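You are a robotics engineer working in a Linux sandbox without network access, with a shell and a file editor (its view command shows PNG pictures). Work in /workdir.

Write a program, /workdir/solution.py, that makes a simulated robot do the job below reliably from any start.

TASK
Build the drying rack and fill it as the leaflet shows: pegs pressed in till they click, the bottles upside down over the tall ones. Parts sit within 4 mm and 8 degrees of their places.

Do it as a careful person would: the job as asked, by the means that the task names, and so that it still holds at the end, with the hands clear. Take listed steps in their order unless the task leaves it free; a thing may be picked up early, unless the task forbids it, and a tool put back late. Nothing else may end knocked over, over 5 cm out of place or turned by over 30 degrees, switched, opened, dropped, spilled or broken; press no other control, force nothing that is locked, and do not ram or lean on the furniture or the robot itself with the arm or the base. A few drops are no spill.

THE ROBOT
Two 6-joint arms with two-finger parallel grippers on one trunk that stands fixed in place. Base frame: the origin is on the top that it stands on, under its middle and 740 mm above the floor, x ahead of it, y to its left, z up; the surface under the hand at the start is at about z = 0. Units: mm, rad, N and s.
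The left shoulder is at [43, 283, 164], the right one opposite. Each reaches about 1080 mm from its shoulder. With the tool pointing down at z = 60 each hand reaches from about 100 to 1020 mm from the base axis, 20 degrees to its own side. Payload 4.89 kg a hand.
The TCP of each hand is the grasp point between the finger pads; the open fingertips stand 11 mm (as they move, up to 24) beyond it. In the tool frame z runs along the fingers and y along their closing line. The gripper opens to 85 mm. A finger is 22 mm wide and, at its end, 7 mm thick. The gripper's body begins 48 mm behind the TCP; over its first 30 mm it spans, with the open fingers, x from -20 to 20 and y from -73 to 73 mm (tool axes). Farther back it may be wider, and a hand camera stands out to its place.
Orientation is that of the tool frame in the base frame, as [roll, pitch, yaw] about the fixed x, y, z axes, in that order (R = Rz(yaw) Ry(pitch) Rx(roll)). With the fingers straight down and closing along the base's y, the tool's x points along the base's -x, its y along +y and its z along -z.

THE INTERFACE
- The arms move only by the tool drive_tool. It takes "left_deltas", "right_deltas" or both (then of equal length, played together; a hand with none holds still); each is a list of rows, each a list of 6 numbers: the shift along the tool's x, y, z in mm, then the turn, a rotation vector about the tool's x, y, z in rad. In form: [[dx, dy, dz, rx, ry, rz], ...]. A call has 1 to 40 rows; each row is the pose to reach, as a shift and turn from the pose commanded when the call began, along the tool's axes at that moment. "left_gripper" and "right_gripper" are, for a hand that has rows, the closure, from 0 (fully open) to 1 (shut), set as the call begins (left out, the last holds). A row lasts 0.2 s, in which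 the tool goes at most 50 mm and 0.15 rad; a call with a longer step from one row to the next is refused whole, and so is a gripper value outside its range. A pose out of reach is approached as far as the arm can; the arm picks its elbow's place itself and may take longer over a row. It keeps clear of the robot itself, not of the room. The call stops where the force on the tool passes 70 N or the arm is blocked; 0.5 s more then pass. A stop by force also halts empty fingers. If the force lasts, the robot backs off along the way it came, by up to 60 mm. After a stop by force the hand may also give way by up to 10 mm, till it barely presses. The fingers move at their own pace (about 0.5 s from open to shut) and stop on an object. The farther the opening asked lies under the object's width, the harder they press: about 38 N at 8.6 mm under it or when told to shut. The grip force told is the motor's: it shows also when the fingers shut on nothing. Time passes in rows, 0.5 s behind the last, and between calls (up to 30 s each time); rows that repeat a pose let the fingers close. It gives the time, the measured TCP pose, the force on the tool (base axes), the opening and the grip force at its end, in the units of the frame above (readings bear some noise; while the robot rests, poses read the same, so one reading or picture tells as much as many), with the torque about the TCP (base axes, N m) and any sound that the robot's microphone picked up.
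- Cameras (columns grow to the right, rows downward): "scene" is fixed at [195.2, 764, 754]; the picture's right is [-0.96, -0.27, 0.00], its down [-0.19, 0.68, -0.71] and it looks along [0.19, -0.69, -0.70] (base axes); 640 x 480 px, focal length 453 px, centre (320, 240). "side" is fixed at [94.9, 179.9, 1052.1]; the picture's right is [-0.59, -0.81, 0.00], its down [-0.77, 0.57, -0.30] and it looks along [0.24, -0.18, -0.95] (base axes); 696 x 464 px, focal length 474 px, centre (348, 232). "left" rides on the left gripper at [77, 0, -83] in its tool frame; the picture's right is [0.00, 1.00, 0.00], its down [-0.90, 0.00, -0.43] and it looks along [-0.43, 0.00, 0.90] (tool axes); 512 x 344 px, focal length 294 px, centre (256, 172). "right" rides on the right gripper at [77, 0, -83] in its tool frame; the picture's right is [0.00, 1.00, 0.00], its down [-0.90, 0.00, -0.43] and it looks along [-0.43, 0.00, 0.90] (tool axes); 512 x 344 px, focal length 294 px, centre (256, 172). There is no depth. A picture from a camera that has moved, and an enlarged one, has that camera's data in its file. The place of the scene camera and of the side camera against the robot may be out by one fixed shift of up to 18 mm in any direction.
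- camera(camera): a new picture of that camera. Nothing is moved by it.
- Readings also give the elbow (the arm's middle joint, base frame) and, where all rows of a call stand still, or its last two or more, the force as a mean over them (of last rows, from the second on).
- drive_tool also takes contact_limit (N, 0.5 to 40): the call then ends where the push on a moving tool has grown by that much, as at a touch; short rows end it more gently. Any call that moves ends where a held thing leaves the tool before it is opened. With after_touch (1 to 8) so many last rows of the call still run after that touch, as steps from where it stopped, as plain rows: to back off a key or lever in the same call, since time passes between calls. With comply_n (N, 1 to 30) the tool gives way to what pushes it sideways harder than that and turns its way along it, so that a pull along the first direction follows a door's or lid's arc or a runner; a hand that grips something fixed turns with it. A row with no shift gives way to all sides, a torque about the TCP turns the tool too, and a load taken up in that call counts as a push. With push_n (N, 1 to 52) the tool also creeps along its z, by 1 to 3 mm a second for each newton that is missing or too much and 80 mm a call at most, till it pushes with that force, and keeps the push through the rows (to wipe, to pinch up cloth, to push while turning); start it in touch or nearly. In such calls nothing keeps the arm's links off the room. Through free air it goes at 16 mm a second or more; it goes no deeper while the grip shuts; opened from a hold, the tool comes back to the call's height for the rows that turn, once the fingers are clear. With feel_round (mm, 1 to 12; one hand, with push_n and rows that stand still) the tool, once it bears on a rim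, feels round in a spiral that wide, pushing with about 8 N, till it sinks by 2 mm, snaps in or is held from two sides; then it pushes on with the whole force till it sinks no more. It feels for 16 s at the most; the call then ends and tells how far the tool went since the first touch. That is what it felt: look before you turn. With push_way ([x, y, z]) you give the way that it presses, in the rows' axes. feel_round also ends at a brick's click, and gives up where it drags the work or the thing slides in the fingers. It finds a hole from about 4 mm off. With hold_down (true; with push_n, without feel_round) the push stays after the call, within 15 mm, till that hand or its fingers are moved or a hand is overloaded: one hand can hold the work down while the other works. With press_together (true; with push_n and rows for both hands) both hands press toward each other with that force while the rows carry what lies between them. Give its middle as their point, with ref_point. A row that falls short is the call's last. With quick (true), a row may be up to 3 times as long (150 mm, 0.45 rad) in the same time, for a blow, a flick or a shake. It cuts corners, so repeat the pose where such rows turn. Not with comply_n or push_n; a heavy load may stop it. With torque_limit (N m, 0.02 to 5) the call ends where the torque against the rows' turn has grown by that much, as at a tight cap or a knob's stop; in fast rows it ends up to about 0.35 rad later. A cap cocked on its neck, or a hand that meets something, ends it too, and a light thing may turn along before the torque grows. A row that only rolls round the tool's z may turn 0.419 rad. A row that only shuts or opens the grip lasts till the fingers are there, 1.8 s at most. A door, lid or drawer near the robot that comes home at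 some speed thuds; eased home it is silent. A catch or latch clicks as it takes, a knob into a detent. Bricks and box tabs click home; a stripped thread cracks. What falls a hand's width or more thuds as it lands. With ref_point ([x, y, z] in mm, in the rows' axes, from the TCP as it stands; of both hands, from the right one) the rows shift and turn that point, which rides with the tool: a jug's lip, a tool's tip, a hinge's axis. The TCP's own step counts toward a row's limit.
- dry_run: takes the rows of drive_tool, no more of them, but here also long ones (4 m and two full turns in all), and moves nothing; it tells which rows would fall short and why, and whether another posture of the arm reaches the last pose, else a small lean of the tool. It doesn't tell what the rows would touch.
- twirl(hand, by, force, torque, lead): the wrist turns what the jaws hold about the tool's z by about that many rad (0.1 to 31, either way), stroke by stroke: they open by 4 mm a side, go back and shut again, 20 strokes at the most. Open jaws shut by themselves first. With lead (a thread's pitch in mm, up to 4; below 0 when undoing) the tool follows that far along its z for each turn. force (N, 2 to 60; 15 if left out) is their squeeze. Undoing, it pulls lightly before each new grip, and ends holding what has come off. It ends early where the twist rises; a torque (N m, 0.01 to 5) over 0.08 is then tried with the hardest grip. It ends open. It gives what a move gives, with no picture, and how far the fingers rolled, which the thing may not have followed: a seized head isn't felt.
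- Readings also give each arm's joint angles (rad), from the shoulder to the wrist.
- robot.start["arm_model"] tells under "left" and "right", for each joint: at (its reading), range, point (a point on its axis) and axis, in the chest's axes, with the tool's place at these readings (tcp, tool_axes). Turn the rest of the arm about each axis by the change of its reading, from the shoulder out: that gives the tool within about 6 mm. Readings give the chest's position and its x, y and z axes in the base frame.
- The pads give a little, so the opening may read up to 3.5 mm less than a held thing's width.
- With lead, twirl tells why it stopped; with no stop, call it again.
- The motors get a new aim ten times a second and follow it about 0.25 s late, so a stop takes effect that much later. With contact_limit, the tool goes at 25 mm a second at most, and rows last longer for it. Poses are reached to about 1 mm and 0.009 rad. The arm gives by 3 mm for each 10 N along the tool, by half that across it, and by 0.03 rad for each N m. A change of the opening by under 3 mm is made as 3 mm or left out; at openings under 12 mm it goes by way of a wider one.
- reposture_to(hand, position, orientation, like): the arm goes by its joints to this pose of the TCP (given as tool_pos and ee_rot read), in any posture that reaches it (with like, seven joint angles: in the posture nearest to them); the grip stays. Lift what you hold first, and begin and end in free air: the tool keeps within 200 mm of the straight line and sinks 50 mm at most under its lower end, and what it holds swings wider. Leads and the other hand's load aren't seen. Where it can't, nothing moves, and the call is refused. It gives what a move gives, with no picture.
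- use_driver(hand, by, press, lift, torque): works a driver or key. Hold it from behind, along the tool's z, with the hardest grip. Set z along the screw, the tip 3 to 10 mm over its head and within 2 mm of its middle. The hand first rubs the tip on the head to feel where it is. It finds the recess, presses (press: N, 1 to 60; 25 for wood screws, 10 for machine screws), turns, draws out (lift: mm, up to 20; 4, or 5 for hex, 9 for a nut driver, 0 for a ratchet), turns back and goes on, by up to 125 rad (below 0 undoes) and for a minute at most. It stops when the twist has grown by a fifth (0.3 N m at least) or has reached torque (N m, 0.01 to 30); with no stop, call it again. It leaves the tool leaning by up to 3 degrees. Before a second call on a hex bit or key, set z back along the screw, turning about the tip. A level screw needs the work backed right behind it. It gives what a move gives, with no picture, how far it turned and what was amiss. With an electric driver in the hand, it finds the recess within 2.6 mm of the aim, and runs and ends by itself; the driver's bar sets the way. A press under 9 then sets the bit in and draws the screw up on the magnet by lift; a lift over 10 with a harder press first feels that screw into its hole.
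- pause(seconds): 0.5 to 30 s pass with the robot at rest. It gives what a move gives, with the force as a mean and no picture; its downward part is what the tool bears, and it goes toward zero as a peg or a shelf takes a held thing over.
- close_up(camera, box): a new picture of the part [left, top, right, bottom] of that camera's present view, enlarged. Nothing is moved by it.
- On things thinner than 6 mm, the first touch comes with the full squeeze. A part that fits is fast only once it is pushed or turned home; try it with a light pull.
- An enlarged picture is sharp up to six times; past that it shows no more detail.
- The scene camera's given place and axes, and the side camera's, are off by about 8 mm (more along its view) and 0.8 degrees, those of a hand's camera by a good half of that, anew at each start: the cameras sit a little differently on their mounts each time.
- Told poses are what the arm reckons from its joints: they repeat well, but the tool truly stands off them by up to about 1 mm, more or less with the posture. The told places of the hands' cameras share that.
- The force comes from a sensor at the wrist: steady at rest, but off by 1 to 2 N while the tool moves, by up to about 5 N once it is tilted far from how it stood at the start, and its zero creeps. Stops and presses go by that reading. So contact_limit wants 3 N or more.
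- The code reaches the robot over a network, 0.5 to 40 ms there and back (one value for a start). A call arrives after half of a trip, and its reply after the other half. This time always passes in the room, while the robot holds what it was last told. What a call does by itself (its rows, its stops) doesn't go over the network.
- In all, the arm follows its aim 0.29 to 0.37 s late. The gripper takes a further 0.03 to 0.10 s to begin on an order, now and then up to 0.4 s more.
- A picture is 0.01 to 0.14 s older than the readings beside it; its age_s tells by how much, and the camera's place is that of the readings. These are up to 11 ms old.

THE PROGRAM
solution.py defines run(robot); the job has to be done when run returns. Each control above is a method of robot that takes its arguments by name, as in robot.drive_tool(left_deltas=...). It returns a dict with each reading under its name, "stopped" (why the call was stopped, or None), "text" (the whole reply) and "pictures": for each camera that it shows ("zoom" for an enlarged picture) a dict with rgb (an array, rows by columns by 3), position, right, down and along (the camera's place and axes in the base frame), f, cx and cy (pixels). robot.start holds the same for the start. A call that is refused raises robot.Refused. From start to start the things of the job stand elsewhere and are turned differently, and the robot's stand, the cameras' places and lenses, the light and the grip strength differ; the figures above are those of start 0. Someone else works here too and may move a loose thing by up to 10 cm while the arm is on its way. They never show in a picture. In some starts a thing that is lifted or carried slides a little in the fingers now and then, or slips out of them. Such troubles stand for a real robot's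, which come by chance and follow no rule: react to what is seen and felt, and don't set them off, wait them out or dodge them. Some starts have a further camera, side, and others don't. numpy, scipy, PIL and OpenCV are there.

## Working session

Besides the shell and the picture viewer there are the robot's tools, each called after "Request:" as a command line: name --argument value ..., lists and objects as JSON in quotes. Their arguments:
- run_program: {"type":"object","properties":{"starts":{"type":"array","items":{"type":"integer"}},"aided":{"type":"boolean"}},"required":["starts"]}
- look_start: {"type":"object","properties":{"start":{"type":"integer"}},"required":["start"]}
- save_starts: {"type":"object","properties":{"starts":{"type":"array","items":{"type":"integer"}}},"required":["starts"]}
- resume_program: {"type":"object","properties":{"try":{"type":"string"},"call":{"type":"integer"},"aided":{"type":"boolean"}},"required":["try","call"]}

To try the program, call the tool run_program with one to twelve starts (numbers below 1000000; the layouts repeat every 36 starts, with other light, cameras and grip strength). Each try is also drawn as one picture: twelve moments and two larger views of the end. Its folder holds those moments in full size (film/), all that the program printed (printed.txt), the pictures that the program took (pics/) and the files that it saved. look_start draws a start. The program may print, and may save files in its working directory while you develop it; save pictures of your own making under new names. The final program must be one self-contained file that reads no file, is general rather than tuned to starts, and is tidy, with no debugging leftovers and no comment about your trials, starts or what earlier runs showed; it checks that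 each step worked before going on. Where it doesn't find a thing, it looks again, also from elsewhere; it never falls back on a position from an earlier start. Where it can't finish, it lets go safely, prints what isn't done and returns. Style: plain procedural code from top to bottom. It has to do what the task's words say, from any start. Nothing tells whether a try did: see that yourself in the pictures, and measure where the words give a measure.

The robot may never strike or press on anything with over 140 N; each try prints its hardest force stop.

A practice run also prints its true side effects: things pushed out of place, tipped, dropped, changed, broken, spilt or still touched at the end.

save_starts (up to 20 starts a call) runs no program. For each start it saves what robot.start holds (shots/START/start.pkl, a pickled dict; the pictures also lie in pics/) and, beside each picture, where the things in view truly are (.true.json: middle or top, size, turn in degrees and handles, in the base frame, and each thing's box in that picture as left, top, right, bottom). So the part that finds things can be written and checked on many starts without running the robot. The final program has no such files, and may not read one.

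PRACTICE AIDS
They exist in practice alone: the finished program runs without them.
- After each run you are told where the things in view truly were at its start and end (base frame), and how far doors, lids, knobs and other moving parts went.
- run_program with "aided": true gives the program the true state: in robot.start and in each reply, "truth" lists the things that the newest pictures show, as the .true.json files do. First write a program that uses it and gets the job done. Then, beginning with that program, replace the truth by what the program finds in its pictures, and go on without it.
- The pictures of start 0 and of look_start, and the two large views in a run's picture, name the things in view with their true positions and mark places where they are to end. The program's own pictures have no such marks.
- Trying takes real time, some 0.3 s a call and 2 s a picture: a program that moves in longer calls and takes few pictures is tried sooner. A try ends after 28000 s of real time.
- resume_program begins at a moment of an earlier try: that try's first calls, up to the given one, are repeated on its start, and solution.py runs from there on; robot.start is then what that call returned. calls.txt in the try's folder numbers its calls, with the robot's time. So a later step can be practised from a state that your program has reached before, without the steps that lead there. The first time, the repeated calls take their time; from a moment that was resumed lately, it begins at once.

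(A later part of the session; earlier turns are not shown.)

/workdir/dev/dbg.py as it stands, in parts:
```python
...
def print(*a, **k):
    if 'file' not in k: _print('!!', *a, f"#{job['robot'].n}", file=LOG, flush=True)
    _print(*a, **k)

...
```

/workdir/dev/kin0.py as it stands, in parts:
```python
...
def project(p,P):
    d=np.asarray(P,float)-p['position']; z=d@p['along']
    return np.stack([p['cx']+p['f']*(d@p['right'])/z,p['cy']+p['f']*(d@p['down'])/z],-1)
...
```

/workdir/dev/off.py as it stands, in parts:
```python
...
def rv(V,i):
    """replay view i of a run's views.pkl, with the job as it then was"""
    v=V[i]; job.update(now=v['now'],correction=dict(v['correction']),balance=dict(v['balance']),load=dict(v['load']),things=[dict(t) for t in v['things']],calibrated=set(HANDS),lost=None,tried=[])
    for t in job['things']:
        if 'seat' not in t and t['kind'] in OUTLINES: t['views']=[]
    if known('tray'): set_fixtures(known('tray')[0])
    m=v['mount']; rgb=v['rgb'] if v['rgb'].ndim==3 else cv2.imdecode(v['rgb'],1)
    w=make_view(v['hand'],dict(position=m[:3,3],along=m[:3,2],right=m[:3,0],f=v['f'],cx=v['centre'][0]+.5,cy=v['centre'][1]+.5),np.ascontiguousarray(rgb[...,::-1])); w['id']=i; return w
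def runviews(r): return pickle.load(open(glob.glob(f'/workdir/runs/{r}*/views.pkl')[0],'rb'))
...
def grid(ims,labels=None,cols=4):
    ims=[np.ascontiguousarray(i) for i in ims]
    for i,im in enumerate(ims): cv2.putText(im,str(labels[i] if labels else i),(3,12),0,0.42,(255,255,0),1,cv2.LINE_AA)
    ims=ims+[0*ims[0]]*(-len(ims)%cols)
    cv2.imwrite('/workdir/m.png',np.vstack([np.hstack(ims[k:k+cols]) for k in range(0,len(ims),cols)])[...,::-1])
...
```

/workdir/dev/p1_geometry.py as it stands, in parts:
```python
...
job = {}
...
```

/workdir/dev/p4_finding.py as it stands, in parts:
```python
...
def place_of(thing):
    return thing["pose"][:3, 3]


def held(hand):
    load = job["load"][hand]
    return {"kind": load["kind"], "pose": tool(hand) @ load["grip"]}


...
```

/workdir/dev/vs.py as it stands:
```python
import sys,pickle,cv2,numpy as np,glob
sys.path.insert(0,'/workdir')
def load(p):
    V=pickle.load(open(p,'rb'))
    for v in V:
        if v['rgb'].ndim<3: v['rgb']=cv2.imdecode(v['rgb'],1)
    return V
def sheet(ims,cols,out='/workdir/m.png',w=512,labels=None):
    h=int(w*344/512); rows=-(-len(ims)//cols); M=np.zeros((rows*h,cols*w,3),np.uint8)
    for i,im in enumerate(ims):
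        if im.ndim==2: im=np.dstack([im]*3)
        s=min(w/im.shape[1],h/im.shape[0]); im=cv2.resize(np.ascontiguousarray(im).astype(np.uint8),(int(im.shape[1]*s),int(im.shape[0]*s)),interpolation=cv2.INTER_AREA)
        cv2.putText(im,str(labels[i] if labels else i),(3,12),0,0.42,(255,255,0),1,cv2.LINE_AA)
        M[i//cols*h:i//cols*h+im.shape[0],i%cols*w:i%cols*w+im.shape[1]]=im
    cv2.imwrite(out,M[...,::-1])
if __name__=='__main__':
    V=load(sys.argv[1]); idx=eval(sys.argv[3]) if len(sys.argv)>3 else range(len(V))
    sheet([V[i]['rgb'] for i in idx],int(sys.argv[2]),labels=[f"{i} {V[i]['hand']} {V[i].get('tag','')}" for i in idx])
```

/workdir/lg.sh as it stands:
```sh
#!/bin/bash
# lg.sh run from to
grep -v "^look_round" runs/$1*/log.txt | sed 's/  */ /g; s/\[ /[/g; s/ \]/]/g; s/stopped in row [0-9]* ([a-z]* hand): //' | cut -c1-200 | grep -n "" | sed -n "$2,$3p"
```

View /workdir/m.png

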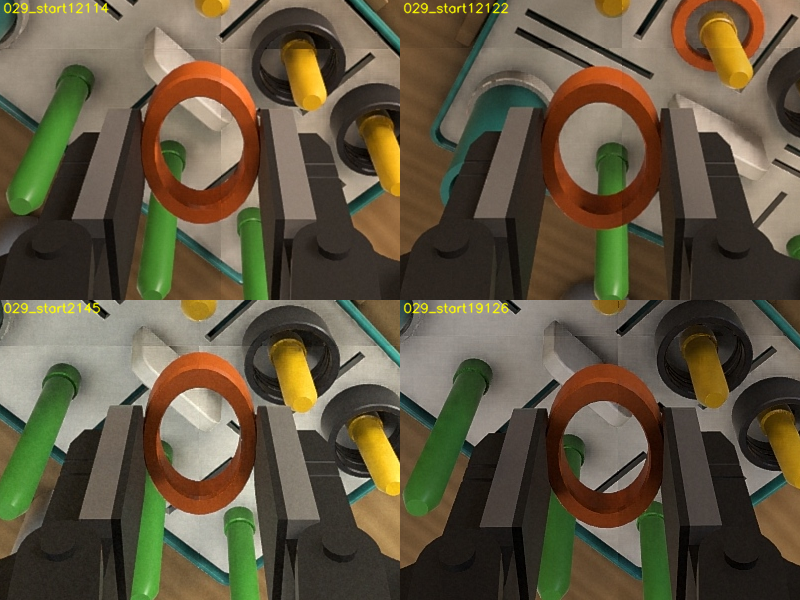

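```bash
cd /workdir && s=7; n=$(./lg.sh 029_start$s 1 2000 | grep "yellow peg does not sit" | head -1 | cut -d: -f1); ./lg.sh 029_start$s $((n-48)) $((n+75)) | grep -v "fit take\|scan v\|fit is_seated" | cut -c1-175
```

```text
196: #390 left {'push_n': 3} pos [210.3 17.4 58.2] F [0.7 -0.9 2.] gap 12.8 grip 32.1 | 
197: let go at [227.79 7.03 46.35] tilt 0.2 lean 44 F [0.7, -0.9, 2.0]
198:checkpoint 5 call 393 time 520.2
199:take ['yellow peg', (-42, -27)] #393 t520
200: plan yellow peg [129.52 240.87 6.5] z[-0.61 0.79 -0.] m0.56: right lay aside lean 0 pitch 90 grip [12. 0. 19.19] open 21.0
201: plan yellow peg [116.05 321.42 6.5] z[0.94 -0.35 0.] m0.77: right put lean 45 pitch 45 grip [0. 0. 28.19] open 21.0
203: plan yellow peg [129.35 240.93 6.5] z[-0.6 0.8 0.] m0.72: right lay aside lean 0 pitch 90 grip [12. 0. 19.19] open 21.0
204: plan yellow peg [116.2 321.66 6.51] z[0.94 -0.35 0.] m0.76: right put lean 45 pitch 45 grip [0. 0. 28.19] open 21.0
210: close right True err [0.48 -0.38 -0.89] gap 12.4 grip 32.3 F [0.2, -1.8, -1.5]
211:put ['right', (-42, -27)] #413 t563
212: fit check_grip yellow peg v[72] [228.4 15.52 136.73] d[-0.16 -0.78 -1.04] 1.3deg m0.86 s0.57 
213: fit find_in_hand yellow peg v[72] [228.38 15.31 136.56] d[-0.18 -1. -1.2] 2.6deg m0.88 s0.57 
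214: fit refit_deck deck v[73] [270.38 -19.65 23.62] d[0.21 1.42 0.] 0.0deg m0.89 s0.53 
215: fit refit_deck deck v[73] [270.35 -19.48 23.55] d[0.18 1.6 -0.06] 0.2deg m0.90 s0.53 
216: #425 right {'contact_limit': 5.0} pos [228.3 -26.3 77.6] F [-0.6 -2.6 3.3] gap 12.4 grip 32.2 | touch
217: #426 right {'push_n': 10} pos [228.2 -26. 77.4] F [-1.5 -3.7 10.] gap 12.4 grip 31.9 | 
218: #427 right {'push_n': 10, 'feel_round': 4} pos [233.9 -29.1 73.2] F [-7.3 0.5 9.4] gap 12.8 grip 31.7 | the right tool went since the first touch: [5.5, -3.3, -4.1]
219: #428 right {'push_n': 3} pos [233.6 -29.6 73.3] F [-5.2 -0.8 3.3] gap 12.8 grip 31.8 | 
220: #429 right {'push_n': 17} pos [233.9 -29.7 73.1] F [-8.3 -1.7 16.3] gap 12.8 grip 31.7 | 
221: #430 right {'push_n': 24} pos [233.8 -29.7 72.6] F [-5.9 -3. 23.3] gap 12.8 grip 31.6 | 
222: #431 right {'push_n': 31} pos [233.6 -29.7 70.4] F [-6.6 -6.7 29.6] gap 12.8 grip 31.6 | 
223: #432 right {'push_n': 38} pos [233. -28.8 63.7] F [-9.8 -5.2 27.7] gap 13.3 grip 31.8 | 
224: #433 right {'push_n': 45} pos [231.8 -29. 54.5] F [-16.9 -4.4 36.8] gap 12.8 grip 32.1 | 
225: #434 right {'push_n': 52} pos [232.1 -28.7 53.9] F [-20.4 -3.3 49.] gap 12.8 grip 31.8 | 
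226: #435 right {'push_n': 14} pos [236.2 -30.1 54.4] F [-12. 0.7 13.4] gap 12.8 grip 31.7 | 
227: #436 right {'push_n': 3} pos [235.8 -31.6 54.4] F [-2. -1.4 2.6] gap 12.8 grip 31.3 | 
228: let go at [235.78 -52.95 32.42] tilt 0.8 lean 44 F [-2.0, -1.4, 2.6]
229:press_on_top ['right'] #439 t624
230: fit press_on_top yellow peg v[74] [229.57 -49.55 51.37] d[1.06 -2.67 0.06] 13.5deg m0.18 s0.85 
231: #444 right {'contact_limit': 5.0} pos [224.6 -47.7 94.] F [-0.1 -0.3 1.1] gap 0.0 grip 26.3 | touch
232: #445 right {'push_n': 5} pos [224.8 -47.5 94.] F [-1. -1.1 6.] gap 0.0 grip 25.9 | 
233: #446 right {'push_n': 5} pos [228. -47.1 94.1] F [0.4 0.9 3.6] gap 0.0 grip 25.7 | 
234: #447 right {'push_n': 17} pos [229.3 -46.8 94.] F [-0.3 -2.1 16.4] gap 0.0 grip 25.9 | 
235: #448 right {'push_n': 24} pos [229.7 -46.5 93.9] F [0.2 -2.2 24.1] gap 0.0 grip 26.0 | 
236: #449 right {'push_n': 31} pos [228.9 -46.4 93.7] F [1.3 -3.4 31.8] gap 0.0 grip 25.9 | 
237: #450 right {'push_n': 38} pos [228.4 -46.2 93.6] F [0.6 -1.1 36.9] gap 0.0 grip 26.0 | 
238: #451 right {'push_n': 45} pos [228.4 -46. 93.6] F [-0.3 -1.6 44.5] gap 0.0 grip 26.1 | 
239: #452 right {'push_n': 52} pos [228.5 -46. 93.5] F [-1.8 -0.4 52.5] gap 0.0 grip 25.6 | 
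240: #453 right {'push_n': 14} pos [227.1 -48.1 93.9] F [-3. 3.5 13.7] gap 0.0 grip 25.3 | 
241: #454 right {'push_n': 3} pos [228.1 -49.2 94.2] F [-0.6 0.5 3.5] gap 0.0 grip 26.5 | 
242:press_on_top ['right'] #455 t655
243: fit press_on_top yellow peg v[75] [231.26 -49.1 51.32] d[2.74 -2.22 0.01] 13.9deg m0.26 s1.00 
244:!! Trouble: the yellow peg does not sit as it should. #464
245:survey [] #464 t668
247:take ['yellow peg', (-42, -27)] #469 t671
248: plan yellow peg [250.99 -59.12 30.12] z[0.8 -0.61 0.] m0.77: left hand over lean 0 pitch 90 grip [-6. 0. 19.19] open 17.5
250:!! Trouble: the yellow peg is no longer where it was. #475
251:survey [] #475 t683
253:take ['yellow peg', (-42, -27)] #480 t688
254: plan yellow peg [239.09 -53.84 47.52] z[0.01 0.03 1.] m0.84: right put lean 2 pitch 0 grip [0. 0. 10.19] open 21.0
256: plan yellow peg [239.51 -52.34 48.48] z[-0.06 -0.06 1.] m0.57: right put lean 5 pitch 0 grip [0. 0. 9.19] open 21.0
262:!! Trouble: the yellow peg lies otherwise than it seemed. #496
263:take ['yellow peg', (-42, -27)] #496 t718
264: plan yellow peg [237.55 -51.77 50.07] z[0.14 -0.14 0.98] m0.60: right put lean 11 pitch 0 grip [0. 0. 4.19] open 21.0
266: plan yellow peg [236.9 -51.72 49.73] z[0.21 -0.13 0.97] m0.71: right put lean 14 pitch 0 grip [0. 0. 4.19] open 21.0
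272: upended yellow peg
273:!! Trouble: the yellow peg lies otherwise than it seemed. #509
274:take ['yellow peg', (-42, -27)] #510 t744
275: plan yellow peg [237.12 -51.72 51.28] z[-0.16 0.18 -0.97] m0.65: right hand over lean 14 pitch 180 grip [0. 0. 19.19] open 21.0
277: upended yellow peg
278: plan yellow peg [235.95 -50.39 52.94] z[0.16 -0.23 0.96] m0.70: left put lean 17 pitch 0 grip [0. 0. 4.19] open 21.0
280: plan yellow peg [236.65 -50.53 51.73] z[0.14 -0.25 0.96] m0.61: left put lean 17 pitch 0 grip [0. 0. 5.19] open 21.0
286: close left True err [-0.18 -0.08 -1.77] gap 13.3 grip 31.7 F [-0.3, -1.3, 3.0]
287:put ['left', (-42, -27)] #536 t790
288: fit check_grip yellow peg v[92] [228.35 -47.87 163.65] d[0.74 -1.19 0.25] 3.2deg m0.38 s0.33 
289: fit find_in_hand yellow peg v[92, 93] [230.79 -51.8 156.87] d[3.18 -4.92 -6.62] 10.7deg m0.50 s0.37 
290: fit find_in_hand yellow peg v[92, 93] [230.21 -50.74 158.25] d[2.61 -3.86 -5.25] 11.5deg m0.50 s0.37 
291: fit find_in_hand yellow peg v[92, 93] [228.03 -49.26 160.45] d[0.42 -2.37 6.96] 13.6deg m0.47 s0.41 
292: fit find_in_hand yellow peg v[92, 93] [226.6 -46.52 147.16] d[-1. 0.37 3.67] 2.1deg m0.17 s0.43 
293: fit find_in_hand yellow peg v[92, 93] [230.24 -51.85 156.84] d[3.35 -6.21 -6.39] 6.1deg m0.48 s0.37 
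294: fit find_in_hand yellow peg v[92, 93] [229.98 -52.02 156.36] d[3.1 -6.38 3.13] 5.5deg m0.47 s0.40 
295: fit find_in_hand yellow peg v[92, 93] [230.53 -45.47 143.66] d[3.64 0.17 0.44] 5.2deg m0.24 s0.53 
296: fit find_in_hand yellow peg v[92, 93] [231.45 -53.33 154.74] d[3.12 -5.19 -8.59] 26.8deg m0.45 s0.37 
297: fit find_in_hand yellow peg v[92, 93] [228.83 -47.84 152.3] d[0.5 0.3 -1.03] 1.5deg m0.23 s0.41 
298: fit find_in_hand yellow peg v[92, 93] [228.73 -52.99 146.98] d[0.4 -4.84 3.65] 8.8deg m0.27 s0.64 
299: fit find_in_hand yellow peg v[92, 93] [227.67 -50.81 159.21] d[1.44 -6.28 -3.33] 22.1deg m0.39 s0.53 
300: fit find_in_hand yellow peg v[92, 93] [230.16 -42.54 148.79] d[3.92 1.99 -3.75] 13.5deg m0.27 s0.47 
301: fit find_in_hand yellow peg v[92, 93] [232.03 -44.02 141.81] d[5.8 0.5 -0.73] 22.0deg m0.27 s0.62 
302: fit find_in_hand yellow peg v[92, 93] [231.31 -53.17 155.03] d[2.31 -3.87 -7.71] 43.8deg m0.43 s0.37 
303: fit find_in_hand yellow peg v[92, 93] [230.06 -49.78 149.08] d[1.06 -0.48 -3.66] 2.9deg m0.27 s0.44 
304: fit find_in_hand yellow peg v[92, 93] [227.93 -50.45 149.14] d[-1.07 -1.15 6.4] 4.0deg m0.26 s0.59 
305:!! Trouble: the yellow peg has slid in the left hand. #540
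306:put ['left', (-42, -27)] #540 t798
307: fit check_grip yellow peg v[94] [236.04 -60.13 162.01] d[-0.47 -0.13 -0.28] 0.7deg m0.67 s0.37 
308: fit refit_deck deck v[95] [270.51 -19.51 23.63] d[0.12 0.14 0.01] 0.0deg m0.59 s0.71 
309: fit refit_deck deck v[95] [269.98 -19.73 27.83] d[-0.41 -0.07 4.21] 2.6deg m0.82 s0.70 
310:!! Trouble: the deck has come out of the tray. #547
311:lay_aside ['left'] #547 t805
312: #549 left {'contact_limit': 4} pos [391.6 185.8 32.1] F [0.5 0.8 1.1] gap 13.3 grip 31.5 | touch
313: let go at [380.22 179.16 25.22] tilt 50.0 lean 40 F [0.5, 0.8, 1.1]
314:survey [] #552 t824
317: seated deck (0, 0) True
319: seated deck (0, 0) False
```

```bash
cd /workdir && cat > /tmp/a.py <<'E'
exec(open('/workdir/dev/off.py').read())
V=runviews('029_start7')
ims=[];L=[]
for i in (70,71,72,73,74,75,77,79,81):
    v=rv(V,i); h=v['hand']
    p=place_of(held(h)) if job['load'][h] and i!=73 else np.array([116,321.6,6.5]) if i<72 else np.array([229,-47,35.])
    q,s=project(v,[p]); q=q[0]; hh=45/s[0]
    M=np.float32([[260/(2*hh),0,-(q[0]-hh)*260/(2*hh)],[0,260/(2*hh),-(q[1]-hh)*260/(2*hh)]])
    ims.append(cv2.warpAffine(v['rgb'],M,(260,260),flags=cv2.INTER_CUBIC)); L.append(i)
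    tr=V[i]['truth']
    print(i,[ (t['name'],np.round(t['middle'],1)) for t in tr if 'yellow' in t['name'] or 'deck' in t['name']] if isinstance(tr,list) else str(tr)[:300], p)
grid(ims,L,3)
E
python3 /tmp/a.py
```

```text
Traceback (most recent call last):
  File "/tmp/a.py", line 11, in <module>
    print(i,[ (t['name'],np.round(t['middle'],1)) for t in tr if 'yellow' in t['name'] or 'deck' in t['name']] if isinstance(tr,list) else str(tr)[:300], p)
                                  ~^^^^^^^^^^
KeyError: 'middle'
```

View /workdir/m.png

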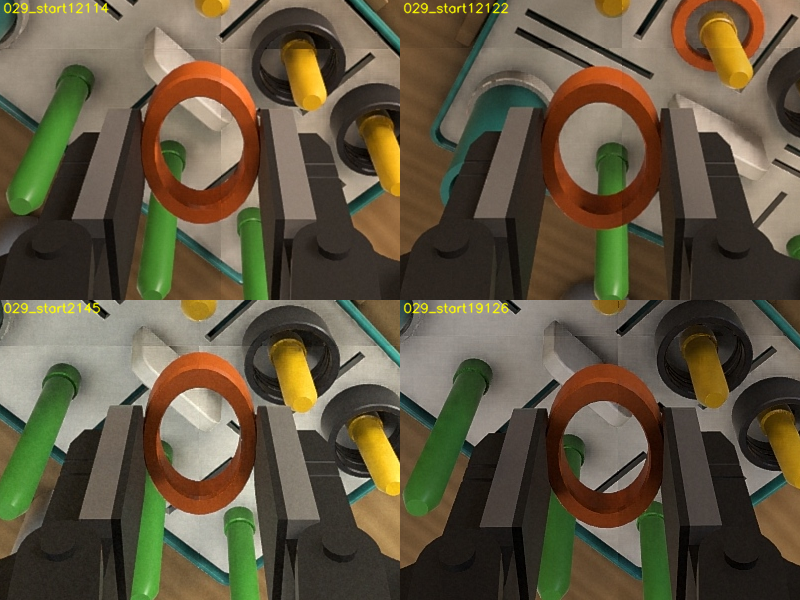

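```bash
cd /workdir && sed -i "s/np.round(t\['middle'\],1)/t.get('middle',t.get('top'))/" /tmp/a.py && sed -i "s/^grid(ims/print([t for t in tr if 'yellow' in t['name']][:1]); grid(ims/" /tmp/a.py && python3 /tmp/a.py | cut -c1-400
```

```text
70 [('white peg deck', None), ('short yellow peg', None), ('short yellow peg', None), ('short yellow peg', None)] [116.  321.6   6.5]
71 [('white peg deck', None), ('short yellow peg', None), ('short yellow peg', None), ('short yellow peg', None)] [116.  321.6   6.5]
72 [('white peg deck', None), ('short yellow peg', None), ('short yellow peg', None), ('short yellow peg', None)] [228.56  16.3  137.76]
73 [('white peg deck', None), ('short yellow peg', None), ('short yellow peg', None), ('short yellow peg', None)] [229. -47.  35.]
74 [('white peg deck', None), ('short yellow peg', None), ('short yellow peg', None), ('short yellow peg', None)] [229. -47.  35.]
75 [('white peg deck', None), ('short yellow peg', None), ('short yellow peg', None), ('short yellow peg', None)] [229. -47.  35.]
77 [('white peg deck', None), ('short yellow peg', None), ('short yellow peg', None), ('short yellow peg', None)] [229. -47.  35.]
79 [('white peg deck', None), ('short yellow peg', None), ('short yellow peg', None), ('short yellow peg', None)] [229. -47.  35.]
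81 [('white peg deck', None), ('short yellow peg', None), ('short yellow peg', None), ('short yellow peg', None)] [229. -47.  35.]
[{'name': 'short yellow peg', 'centre': [237.0, -52.0, 52.0], 'size': [13.0, 13.0, 48.0], 'yaw': 100.0, 'tilt': 12, 'foot_top_z': [26.0, 77.0]}]
```

View /workdir/m.png

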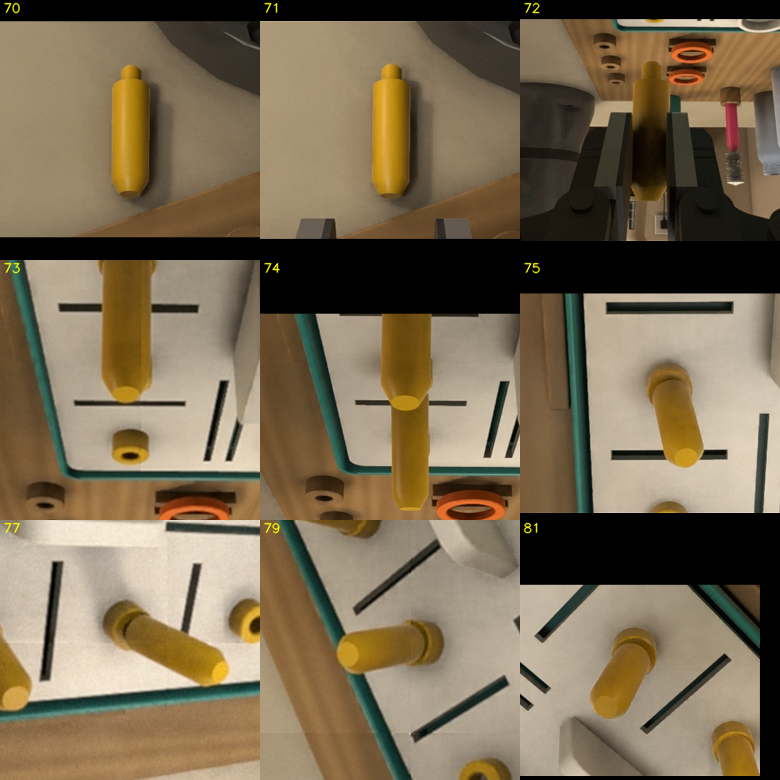

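```bash
cd /workdir && cat dev/pegs.py; python3 dev/pegs.py 029 | cut -c1-170
```

```text
import re,sys,glob
for f in sorted(sum([glob.glob(f'/workdir/runs/{r}*/log.txt') for r in sys.argv[1:]],[])):
    L=open(f).read().split('\n'); kind=None; seq=[]
    for l in L:
        m=re.search(r'fit check_grip (\w+ peg|holder)',l)
        if m: kind=m.group(1); seq=[]
        if l.startswith('put') : kind=None
        m=re.search(r"#\d+ (\w+) (\{.*?\}) pos \[\s*([-\d.]+)\s+([-\d.]+)\s+([-\d.]+)\s*\]",l)
        if m and kind: 
            o=eval(m.group(2))
            if 'contact_limit' in o or 'push_n' in o: seq.append((('T' if 'contact_limit' in o else 'f' if 'feel_round' in o else str(o['push_n']))+('*' if 'snap' in l else ''),float(m.group(5)),float(m.group(3)),float(m.group(4))))
        m=re.search(r'let go at \[\s*([-\d.]+)\s+([-\d.]+)\s+([-\d.]+)\s*\].*lean (\d+)',l)
        if m and kind and seq:
            off=seq[-1][1]-float(m.group(3)); home=23.56+{'green peg':43,'yellow peg':24,'holder':30.75}[kind]
            print(f.split('/')[-2][:11].ljust(11),kind[:3],'L'+m.group(4),' '.join(f"{a}:{z-off-home:.1f}" for a,z,x,y in seq), f"dxy {seq[-1][2]-seq[0][2]:.1f} {seq[-1][3]-seq[0][3]:.1f}"); kind=None
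029_start0  gre L1 T:6.4 10:6.4 f:5.3 3:5.3 17:4.1 24:3.2 31*:-0.9 14:-0.9 3:-0.8 dxy -0.9 -1.6
029_start0  gre L1 T:6.3 10:4.7 17:3.8 24*:-0.2 14:-0.1 3:-0.1 dxy -0.9 -1.3
029_start0  gre L0 T:6.0 10:5.8 17:4.6 24:3.8 31*:-0.4 14:-0.2 3:-0.2 dxy -1.1 -0.5
029_start0  yel L15 T:6.5 10:4.7 17*:0.6 14:0.6 3:0.8 dxy -0.2 0.2
029_start0  yel L34 T:10.1 10:10.0 f:2.8 3:2.8 17:2.5 24:2.4 31:1.6 38:-6.5 45:-13.8 14:-13.4 3:-13.0 dxy -2.7 -5.3
029_start0  yel L1 T:7.3 10:6.5 f:4.2 3:4.2 17:4.0 24*:0.0 14:0.0 3:0.0 dxy -1.3 -0.4
029_start0  yel L15 T:7.8 10:6.5 17:5.0 24*:1.2 14:1.3 3:1.3 dxy -1.2 0.1
029_start0  yel L1 T:6.2 10:4.3 17*:0.4 14:0.4 3:0.4 dxy -0.3 -0.8
029_start0  hol L0 T:0.5 dxy 0.0 0.0
029_start12 gre L0 T:7.4 10:6.0 17:4.7 24*:0.3 14:0.3 3:0.4 dxy -0.1 -0.5
029_start12 gre L0 T:6.7 10:4.6 17*:0.9 14:0.9 3:0.9 dxy -1.0 -0.9
029_start12 gre L0 T:6.7 10:4.5 17*:0.3 14:0.3 3:0.3 dxy -0.5 -0.3
029_start12 yel L0 T:6.5 10:6.0 f:4.1 3:4.2 17:4.0 24:3.7 31:1.2 38*:-0.8 14:-0.8 3:-0.6 dxy 1.0 3.0
029_start12 yel L1 T:8.7 10:8.6 f:4.8 3:4.9 17:3.9 24*:0.5 14:0.5 3:0.6 dxy -4.0 -5.3
029_start12 yel L0 T:7.4 10:6.9 f:5.4 3:5.3 17:4.8 24:3.2 31*:-0.6 14:-0.6 3:-0.6 dxy -1.9 -1.0
029_start12 yel L1 T:7.8 10:7.4 f:4.3 3:4.2 17:3.6 24*:0.1 14:0.1 3:0.1 dxy -0.5 -1.5
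029_start12 hol L0 T:0.2 dxy 0.0 0.0
029_start19 gre L1 T:8.9 10:8.8 f:7.5 3:7.7 17:6.0 24*:1.9 14:2.0 3:2.0 dxy -0.9 -0.5
029_start19 gre L0 T:5.9 10:4.5 17:4.1 24*:-0.5 14:-0.5 3:-0.1 dxy 0.4 -0.4
029_start19 gre L0 T:6.0 10:5.5 17:4.5 24:3.2 31*:-0.5 14:-0.5 3:-0.5 dxy -1.6 1.3
029_start19 yel L45 T:6.7 10:4.3 17:3.9 24*:-0.3 14:-0.1 3:0.1 dxy -0.4 -0.2
029_start19 yel L0 T:7.3 10:5.5 17:4.7 24*:0.8 14:0.8 3:0.8 dxy -0.6 -0.3
029_start19 yel L1 T:8.0 10:5.3 17*:1.6 14:1.6 3:1.5 dxy -0.7 -0.3
029_start19 yel L0 T:7.3 10:6.1 17:5.4 24*:1.0 14:1.0 3:1.2 dxy -0.5 1.1
029_start19 hol L56 T:0.6 dxy 0.0 0.0
029_start2  gre L1 T:7.3 10:7.1 f:5.8 3:6.0 17:4.6 24:3.7 31*:0.6 14:0.7 3:0.7 dxy -0.4 -2.2
029_start2  gre L0 T:6.9 10:6.6 f:5.6 3:5.6 17:4.5 24:3.3 31*:-0.8 14:-0.4 3:-0.3 dxy -1.3 0.1
029_start2  gre L0 T:6.2 10:5.6 17:4.8 24*:1.0 14:1.0 3:1.0 dxy -0.2 0.1
029_start2  yel L0 T:7.1 10:6.4 f:4.4 3:4.4 17:4.0 24:2.7 31*:-1.0 14:-1.3 3:-1.1 dxy -1.5 -0.4
029_start2  yel L0 T:7.3 10:6.9 f:4.5 3:4.5 17:3.3 24:2.2 31*:-2.4 14:-2.4 3:-2.5 dxy -0.4 -0.7
029_start2  yel L0 T:8.6 10:7.4 17:5.7 24:4.8 31*:0.8 14:0.8 3:0.9 dxy -0.6 -0.3
029_start2  yel L1 T:7.1 10:6.8 f:5.6 3:5.6 17:4.9 24:3.6 31*:-0.1 14:-0.0 3:-0.0 dxy -0.4 -1.1
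029_start2  hol L15 T:6.3 f:-0.0 3:0.1 dxy 0.0 0.5
029_start33 gre L0 T:6.7 10:4.2 17*:0.2 14:0.2 3:0.2 dxy -0.3 -0.4
029_start33 gre L1 T:6.1 10:4.3 17:1.0 24*:-0.4 14:-0.4 3:-0.3 dxy -1.2 -0.9
029_start33 gre L0 T:6.3 10:4.3 17*:-0.3 14:-0.4 3:-0.1 dxy -0.8 -1.2
029_start4  gre L0 T:6.5 10:4.0 17*:0.3 14:0.3 3:0.1 dxy -0.9 -0.7
029_start4  gre L0 T:6.4 10:4.9 17:4.1 24*:-0.0 14:-0.0 3:-0.0 dxy -0.5 -1.0
029_start4  gre L0 T:6.8 10:4.5 17*:0.6 14:-0.2 3:-0.2 dxy -0.3 -0.4
029_start4  yel L0 T:6.5 10:5.8 f:2.4 3:2.5 17:2.3 24*:-1.5 14:-1.5 3:-1.3 dxy 2.0 -2.1
029_start4  yel L0 T:5.9 10:4.9 17*:0.1 14:0.1 3:0.1 dxy -0.2 0.0
029_start4  yel L0 T:7.0 10:4.5 17*:0.5 14:0.5 3:0.5 dxy -0.6 0.0
029_start4  yel L45 T:6.9 10:6.1 f:6.1 3:6.1 20:5.6 3:5.8 14:5.7 3:5.8 dxy -1.2 -1.0
029_start4  hol L0 T:-0.9 dxy 0.0 0.0
029_start7  gre L0 T:7.2 10:5.1 17:4.2 24*:0.3 14:0.3 3:0.2 dxy -0.5 -0.7
029_start7  gre L0 T:7.0 10:4.8 17*:0.5 14:0.5 3:0.6 dxy -0.2 0.2
029_start7  gre L1 T:6.0 10:3.9 17*:-0.1 14:-0.1 3:0.1 dxy -0.7 -0.5
029_start7  yel L1 T:7.6 10:6.0 17:4.7 24*:0.8 14:0.9 3:1.0 dxy 0.0 -1.9
029_start7  yel L44 T:6.3 10:6.0 f:3.1 3:3.3 17:2.7 24*:-1.5 14:-1.3 3:-1.2 dxy -0.4 1.0
029_start7  yel L44 T:8.1 10:7.9 f:3.7 3:3.8 17:3.6 24:3.1 31:0.9 38:-5.8 45:-15.0 52:-15.6 14:-15.1 3:-15.1 dxy 7.5 -5.3
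029_start7  yel L40 T:-22.3 dxy 0.0 0.0
```

```bash
cd /workdir && for s in 0 12 19 2 4 7; do ./lg.sh 029_start$s 1 2000 | grep -B2 -A1 "feel_round" | sed "s/{'push_n': \([0-9]*\)[^}]*}/p\1/; s/{'contact_limit': 5.0}/T/; s/gap.*|//; s/the [a-z]* tool went since the first touch://" | cut -d' ' -f3- | tr '\n' ' ' | sed 's/ \(left\|right\) T/\n\1 T/g' | sed 's/left p/p/g; s/right p/p/g; s/pos //g'| cut -c1-230; echo; done
```

```text
right T [360.3 162.8 78.9] F [0.5 0.3 1.6]  touch p10 [360.4 162.9 78.9] F [-0.6 -1.3 10.]   p10 [360.5 162.9 77.8] F [0.2 -1.2 9.5]   [0.2, 0.1, -1.2] p3 [360.5 163. 77.8] F [0.2 0. 3.]   --
right T [258.8 114.9 73.1] F [-0.4 2.3 1.6]  touch p10 [258.9 115. 73.] F [-1.3 2.1 10.8]   p10 [255.3 111.3 65.8] F [-0.8 1.8 1.5]   [-3.6, -3.7, -7.3] / it sank and bears again, or is  p3 [255.4 111.3 65.8] F [-0.4 1.1 3.6]   --
right T [278.9 103.8 86.5] F [0.6 2.1 0.9]  touch p10 [279.3 103.9 85.7] F [-1.1 -1.3 10.2]   p10 [278.7 103.7 83.4] F [2.4 2.4 8.9]   [-0.4, -0.2, -2.6] p3 [278.7 103.7 83.4] F [1.8 3.2 2.1]   

left T [280.1 159.9 80.] F [0.2 0.5 0.2]  touch p10 [280.2 159.7 79.5] F [-2.1 1.7 9.3]   p10 [282.6 162.1 77.6] F [0.5 3.1 8.]   [2.5, 2.4, -1.8] p3 [282.4 161.8 77.7] F [1. 1.3 2.6]   --
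left T [277.6 108. 81.1] F [0.5 -0.2 0.5]  touch p10 [277.3 107.9 81.] F [0.3 2.1 10.8]   p10 [274.6 102.8 77.2] F [4.3 6.1 6.2]   [-2.8, -5.0, -4.0] p3 [273.6 102.7 77.3] F [3.1 3.7 3.8]   --
right T [276.3 49.4 85.2] F [-1.3 0. 0.7]  touch p10 [276.4 49.7 84.7] F [-2.4 -2.2 10.5]   p10 [275.9 49.4 83.2] F [0.7 0.5 7.5]   [-0.4, -0.5, -1.8] p3 [275.1 49.3 83.1] F [0.9 0.8 2.6]   --
right T [277. -5.4 86.7] F [0.4 -0.1 0.2]  touch p10 [277.2 -5.4 86.3] F [-1.5 -1.8 11.]   p10 [277.1 -5.7 83.2] F [-2.6 1.6 7.5]   [-0.1, -0.3, -3.0] p3 [276.9 -6.1 83.1] F [-1. 0.7 2.4]   

right T [361.3 62.4 82.] F [0.2 -0.6 0.5]  touch p10 [361.5 62.6 81.9] F [-1.2 -1.9 10.2]   p10 [362.8 62.2 80.6] F [1.8 1.8 8.4]   [1.3, -0.8, -1.3] p3 [361.2 61.7 80.8] F [1.1 0.3 2.9]   

right T [361.6 115.5 80.] F [-0.4 -0.4 0.3]  touch p10 [361.7 115.6 79.8] F [-2. -2.4 9.8]   p10 [362.8 115.3 78.5] F [1.7 1.2 8.3]   [0.8, -0.1, -1.4] p3 [361.6 114.3 78.7] F [0.8 0.9 2.7]   --
right T [360. 54. 80.] F [0.5 0.4 0.2]  touch p10 [360.1 54.2 79.7] F [-0.5 0.8 10.4]   p10 [360.3 55.2 78.7] F [0.6 -0.4 7.]   [-0.2, 1.0, -1.1] p3 [359.8 55.2 78.7] F [1.9 -1. 2.2]   --
right T [276.5 108.3 86.7] F [0.1 -0.1 0.4]  touch p10 [276.4 108.8 85.9] F [-1. -2.3 10.1]   p10 [276.5 109.1 83.9] F [-0.8 0.3 9.3]   [0.2, 0.3, -2.1] p3 [276.4 108.6 83.9] F [0.5 0.8 2.9]   --
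right T [278.5 52.8 90.4] F [0.8 -0.6 0.7]  touch p10 [278.5 52.7 90.] F [-0.9 -1.5 9.7]   p10 [278.7 52. 87.6] F [0.6 2.2 7.9]   [0.0, -0.7, -2.5] p3 [278.7 52.1 87.6] F [0.2 0.4 2.8]   --
right T [280.8 -56.3 83.7] F [0.5 -0.5 0.8]  touch p10 [281.1 -56.3 83.4] F [0. 0.4 8.7]   p10 [281.2 -56.9 82.2] F [0.8 2.7 8.9]   [0.2, -0.7, -1.3] p3 [281.1 -57.5 82.2] F [1. 2.5 4.4]   -- refit_deck deck v[111] [321.24 25.54 2
right T [364.9 -59.5 65.4] F [0.5 -1.7 0.7]  touch p10 [365.1 -58.5 59.1] F [-1.5 -0.2 9.4]   [0.1, 1.0, -0.3] p3 [364.9 -59. 59.2] F [0.7 -1.1 1.7]   

right T [275.8 208.7 84.6] F [0. 0.3 -0.5]  touch p10 [275.6 208.8 83.9] F [-1.5 -2.8 10.7]   p10 [278.1 208.6 80.5] F [-3. 0.9 8.1]   [2.3, -0.3, -3.1] p3 [278.2 207.5 80.6] F [-1.9 0.4 4.3]   --
right T [266. 39.9 57.1] F [-1.2 -0.1 -0.8]  touch p10 [266. 39.6 56.3] F [-1.4 -0.8 12.1]   p10 [265.2 38.9 56.3] F [-2.5 -0.5 4.6]   [-0.8, -0.9, 0.0] p3 [265.2 38.7 56.3] F [-0.7 -0.7 1.8]   

left T [210.7 16.4 65.7] F [0.2 -0.7 1.3]  touch p10 [210.5 16.3 65.4] F [0.5 0.3 8.3]   p10 [210.1 16.9 62.5] F [-0.7 -2.6 8.7]   [-0.4, 0.7, -3.1] p3 [210.4 16.9 62.7] F [0. 0.2 4.1]   --
right T [228.3 -26.3 77.6] F [-0.6 -2.6 3.3]  touch p10 [228.2 -26. 77.4] F [-1.5 -3.7 10.]   p10 [233.9 -29.1 73.2] F [-7.3 0.5 9.4]   [5.5, -3.3, -4.1] p3 [233.6 -29.6 73.3] F [-5.2 -0.8 3.3]   -- find_in_hand deck v[103] [269.6
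left T [267.9 -19.3 64.7] F [0.7 -0.4 -1.6]  touch p10 [264.9 -23.6 58.1] F [0.9 -0.2 -1.6]   [-3.3, -4.1, -5.5] / it sank and bears again, or is he p3 [265.3 -24.1 58.] F [0.1 0.4 4.6]   -- find_in_hand deck v[113] [269.88 -20.32
left T [268.1 -20.4 64.7] F [1. 0.3 -1.3]  touch p10 [270.7 -22.8 56.2] F [0.5 -0.6 1.]   [2.7, -2.5, -8.3] / it sank and bears again, or is held  p3 [270.7 -23. 56.2] F [0. 0.4 2.3]   -- find_in_hand deck v[122] [269.2 -19.09 138
left T [268.2 -20.7 65.7] F [0.9 -0.4 -1.7]  touch p10 [271.7 -20.3 57.2] F [0.6 0.3 -1.7]   [3.3, 0.2, -8.3] / it sank and bears again, or is held  p3 [271.7 -20.5 57.1] F [0.1 0.4 3.1]   -- find_in_hand deck v[133] [269.6 -19.4 
right T [267.6 -19.5 63.6] F [0.2 -0.7 -0.9]  touch p10 [271.1 -21.3 61.2] F [0. 8.9 6.1]   [3.2, -1.8, -1.4] p3 [271.1 -22.3 61.4] F [-0.3 6.8 1.6]   -- find_in_hand deck v[135] [270.36 -19.69 140.23] d[0.27 0.4 0.61] 0.3deg m0.7
right T [267.8 -19.8 64.] F [0.2 -1. -1.8]  touch p10 [268.1 -18.7 57.2] F [-0.2 -1. -0.6]   [-0.1, 0.9, -5.4] / it sank and bears again, or is h p3 [268.4 -18.3 57.2] F [0.7 -1.6 1.8]   -- find_in_hand deck v[150] [269.37 -19.76 
left T [268.5 -20.6 64.1] F [0.5 -0.2 -1.9]  touch p10 [272. -20.7 61.3] F [0.5 -1.5 2.5]   [3.0, 0.0, -1.5] p3 [271.8 -20.5 62.2] F [1.2 0.2 2.2]   -- find_in_hand deck v[152] [269.78 -19.25 139.68] d[0.03 0.15 0.55] 0.2deg m0.70
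left T [268.3 -20.6 63.9] F [0.9 -0.3 -1.1]  touch p10 [272. -18.4 60.6] F [2.2 -1.5 5.9]   [3.0, 2.2, -1.8] p3 [271.2 -18.4 61.3] F [0.2 0.5 3.5]   
```

```bash
cd /workdir && s=0; n=$(./lg.sh 029_start$s 1 2000 | grep "yellow peg was missed" | head -1 | cut -d: -f1); ./lg.sh 029_start$s $((n-10)) $((n+110)) | grep -v "fit take\|scan v\|fit is_seated\|push_n': \(17\|24\|31\|14\|45\)" | cut -c1-165 | head -70
```

```text
121:take ['yellow peg', (-42, 81)] #278 t333
122: plan yellow peg [151.87 263.92 6.5] z[0.78 -0.62 0.] m0.83: right hand over lean 0 pitch 90 grip [6. 0. 19.19] open 21.0
124: plan yellow peg [152.3 263.76 6.49] z[0.78 -0.63 0.] m0.79: right hand over lean 0 pitch 90 grip [6. 0. 19.19] open 21.0
130: close right False err [0.02 -0.15 0.26] gap 0.0 grip 27.9 F [0.5, 0.6, 1.0]
131:!! Trouble: the yellow peg was missed by the fingers. #299
132:survey [] #300 t373
134:take ['yellow peg', (-42, 81)] #306 t386
135: plan yellow peg [140.55 318.5 6.5] z[0.42 -0.91 0.] m0.84: right hand over lean 25 pitch 65 grip [16.31 0. 15.59] open 21.0
137: plan yellow peg [140.64 318.31 6.5] z[0.41 -0.91 0.] m0.80: right hand over lean 25 pitch 65 grip [16.31 0. 15.59] open 21.0
143: close right True err [0.24 -0.81 -0.08] gap 13.2 grip 37.8 F [0.2, -1.0, 1.0]
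144:hand_over ['right'] #326 t432
145: fit find_in_hand yellow peg v[56, 57] [306.42 -91.76 321.99] d[-0.42 -0.09 0.74] 1.0deg m0.71 s0.70 
146: close left True err [0.37 0.06 -0.22] gap 12.8 grip 38.3 F [2.6, 0.5, 1.0]
147:put ['left', (-42, 81)] #338 t461
148: fit check_grip yellow peg v[58] [259.86 172.61 159.44] d[-0.25 -0.4 -0.3] 1.0deg m0.85 s0.40 
149: fit refit_deck deck v[59] [317.63 77.19 23.59] d[-1.51 0.15 -0.01] 0.0deg m0.81 s0.70 
150: fit refit_deck deck v[59] [317.8 76.95 23.17] d[-1.34 -0.1 -0.43] 0.1deg m0.82 s0.70 
151: #350 left {'contact_limit': 5.0} pos [270.8 163.3 76.5] F [1.1 -0.2 -0.5] gap 12.8 grip 37.6 | touch
152: #351 left {'push_n': 10} pos [270.9 163.1 74.7] F [-1. 1.2 11.6] gap 12.8 grip 37.8 | 
155: #354 left {'push_n': 3} pos [270.6 163.5 70.8] F [1.2 0.4 3.] gap 12.8 grip 38.4 | 
156: let go at [275.73 158.4 48.4] tilt 0.1 lean 15 F [1.2, 0.4, 3.0]
157:checkpoint 4 call 357 time 487.9
158:take ['yellow peg', (-42, 27)] #357 t488
159: plan yellow peg [81.68 302.38 6.5] z[0.81 -0.58 0.] m0.80: right put lean 45 pitch 45 grip [4.24 0. 23.95] open 21.0
161: plan yellow peg [81.42 302.47 6.5] z[0.81 -0.59 0.] m0.92: right put lean 45 pitch 45 grip [4.24 0. 23.95] open 21.0
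167: close right True err [-0.29 0.63 0.6] gap 12.8 grip 38.1 F [-0.7, -1.8, 0.4]
168:put ['right', (-42, 27)] #378 t526
169: fit check_grip yellow peg v[64] [220.8 135.89 136.76] d[0.27 -0.48 -0.01] 0.7deg m0.48 s0.33 
170: fit find_in_hand yellow peg v[64] [223.02 134.76 138.84] d[2.48 -1.61 2.07] 11.4deg m0.73 s0.82 
171:!! Trouble: the yellow peg has slid in the right hand. #380
172:put ['right', (-42, 27)] #380 t531
173: fit check_grip yellow peg v[65] [232.33 129.49 148.92] d[0.01 -0.15 -0.12] 1.4deg m0.61 s0.52 
174: fit refit_deck deck v[66] [318.02 77.25 23.59] d[0.39 0.06 0.] 0.0deg m0.74 s0.80 
175: fit refit_deck deck v[66] [318.05 77.24 23.75] d[0.42 0.05 0.16] 0.3deg m0.74 s0.81 
176: #390 right {'contact_limit': 5.0} pos [258.8 114.9 73.1] F [-0.4 2.3 1.6] gap 12.8 grip 38.0 | touch
177: #391 right {'push_n': 10} pos [258.9 115. 73.] F [-1.3 2.1 10.8] gap 12.8 grip 38.1 | 
178: #392 right {'push_n': 10, 'feel_round': 4} pos [255.3 111.3 65.8] F [-0.8 1.8 1.5] gap 12.8 grip 37.7 | the right tool went since the first touch: [-3.6, -3.7, 
179: #393 right {'push_n': 3} pos [255.4 111.3 65.8] F [-0.4 1.1 3.6] gap 12.8 grip 38.5 | 
183: #397 right {'push_n': 38} pos [254.1 113. 56.5] F [-6.1 5.6 32.3] gap 12.8 grip 38.1 | 
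186: #400 right {'push_n': 3} pos [256.1 109.6 50.] F [-1.3 7.2 3.] gap 13.2 grip 37.6 | 
187: let go at [273.61 99.81 34.59] tilt 0.7 lean 34 F [-1.3, 7.2, 3.0]
188:press_on_top ['right'] #403 t578
189: fit press_on_top yellow peg v[67] [272.98 104.75 51.29] d[-3.03 0.5 0.01] 12.7deg m0.79 s1.00 
190:press_on_top ['right'] #410 t589
191: fit press_on_top yellow peg v[68] [277.48 102.67 51.3] d[1.46 -1.58 0.01] 14.5deg m0.26 s1.00 
192:!! Trouble: the yellow peg does not sit as it should. #419
193:survey [] #419 t602
195:take ['yellow peg', (-42, 27)] #424 t607
196: plan yellow peg [199.43 146.24 12.5] z[0.56 -0.83 -0.] m0.84: left hand over lean 0 pitch 90 grip [-6. 0. 19.19] open 21.0
198: plan yellow peg [199.3 146.54 12.5] z[0.57 -0.82 -0.] m0.88: left hand over lean 0 pitch 90 grip [-6. 0. 19.19] open 21.0
204: close left True err [0.4 -0.12 0.48] gap 12.8 grip 37.1 F [0.5, -0.3, 0.1]
205:hand_over ['left'] #447 t649
206: fit find_in_hand yellow peg v[74, 75] [286.75 169.83 232.43] d[0.82 0.92 -0.44] 1.0deg m0.75 s0.45 
207: close right True err [-0.37 0.01 -0.44] gap 12.4 grip 37.4 F [-0.2, -0.8, 0.9]
208:put ['right', (-42, 27)] #459 t674
209: fit check_grip yellow peg v[76] [276.09 103.22 163.02] d[0.23 -0.87 -0.55] 0.5deg m0.79 s0.47 
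210: fit refit_deck deck v[77] [320.86 75.82 23.6] d[2.84 -1.43 0.01] 0.0deg m0.87 s0.63 
211: fit refit_deck deck v[77] [320.9 75.64 24.31] d[2.88 -1.61 0.72] 0.2deg m0.87 s0.62 
212: #471 right {'contact_limit': 5.0} pos [278.9 103.8 86.5] F [0.6 2.1 0.9] gap 12.4 grip 37.8 | touch
213: #472 right {'push_n': 10} pos [279.3 103.9 85.7] F [-1.1 -1.3 10.2] gap 12.4 grip 37.6 | 
214: #473 right {'push_n': 10, 'feel_round': 4} pos [278.7 103.7 83.4] F [2.4 2.4 8.9] gap 12.4 grip 37.8 | the right tool went since the first touch: [-0.4, -0.2, -
215: #474 right {'push_n': 3} pos [278.7 103.7 83.4] F [1.8 3.2 2.1] gap 12.4 grip 37.9 | 
219: #478 right {'push_n': 3} pos [277.6 103.4 79.2] F [2.1 3.9 2.4] gap 12.4 grip 37.4 | 
220: let go at [277.84 103.19 47.57] tilt 0.4 lean 1 F [2.1, 3.9, 2.4]
221:checkpoint 5 call 481 time 721.6
222:take ['yellow peg', (-42, -27)] #481 t722
223: plan yellow peg [177.76 403.71 6.5] z[0.15 0.99 -0.] m0.68: right lay aside lean 20 pitch 90 grip [4.5 0. 16.71] open 56
224: plan yellow peg [233.57 458.04 12.5] z[0.84 -0.55 0.] m0.79: left hand over lean 35 pitch 55 grip [-17.2 0. 13.15] open 21.0
226: plan yellow peg [177.01 404.02 6.5] z[0.14 0.99 -0.] m0.66: left lay aside lean 30 pitch 90 grip [6. 0. 16.71] open 56
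227: plan yellow peg [232.87 457.29 13.24] z[0.85 -0.53 0.] m0.84: left hand over lean 35 pitch 55 grip [-17.2 0. 12.15] open 21.0
```

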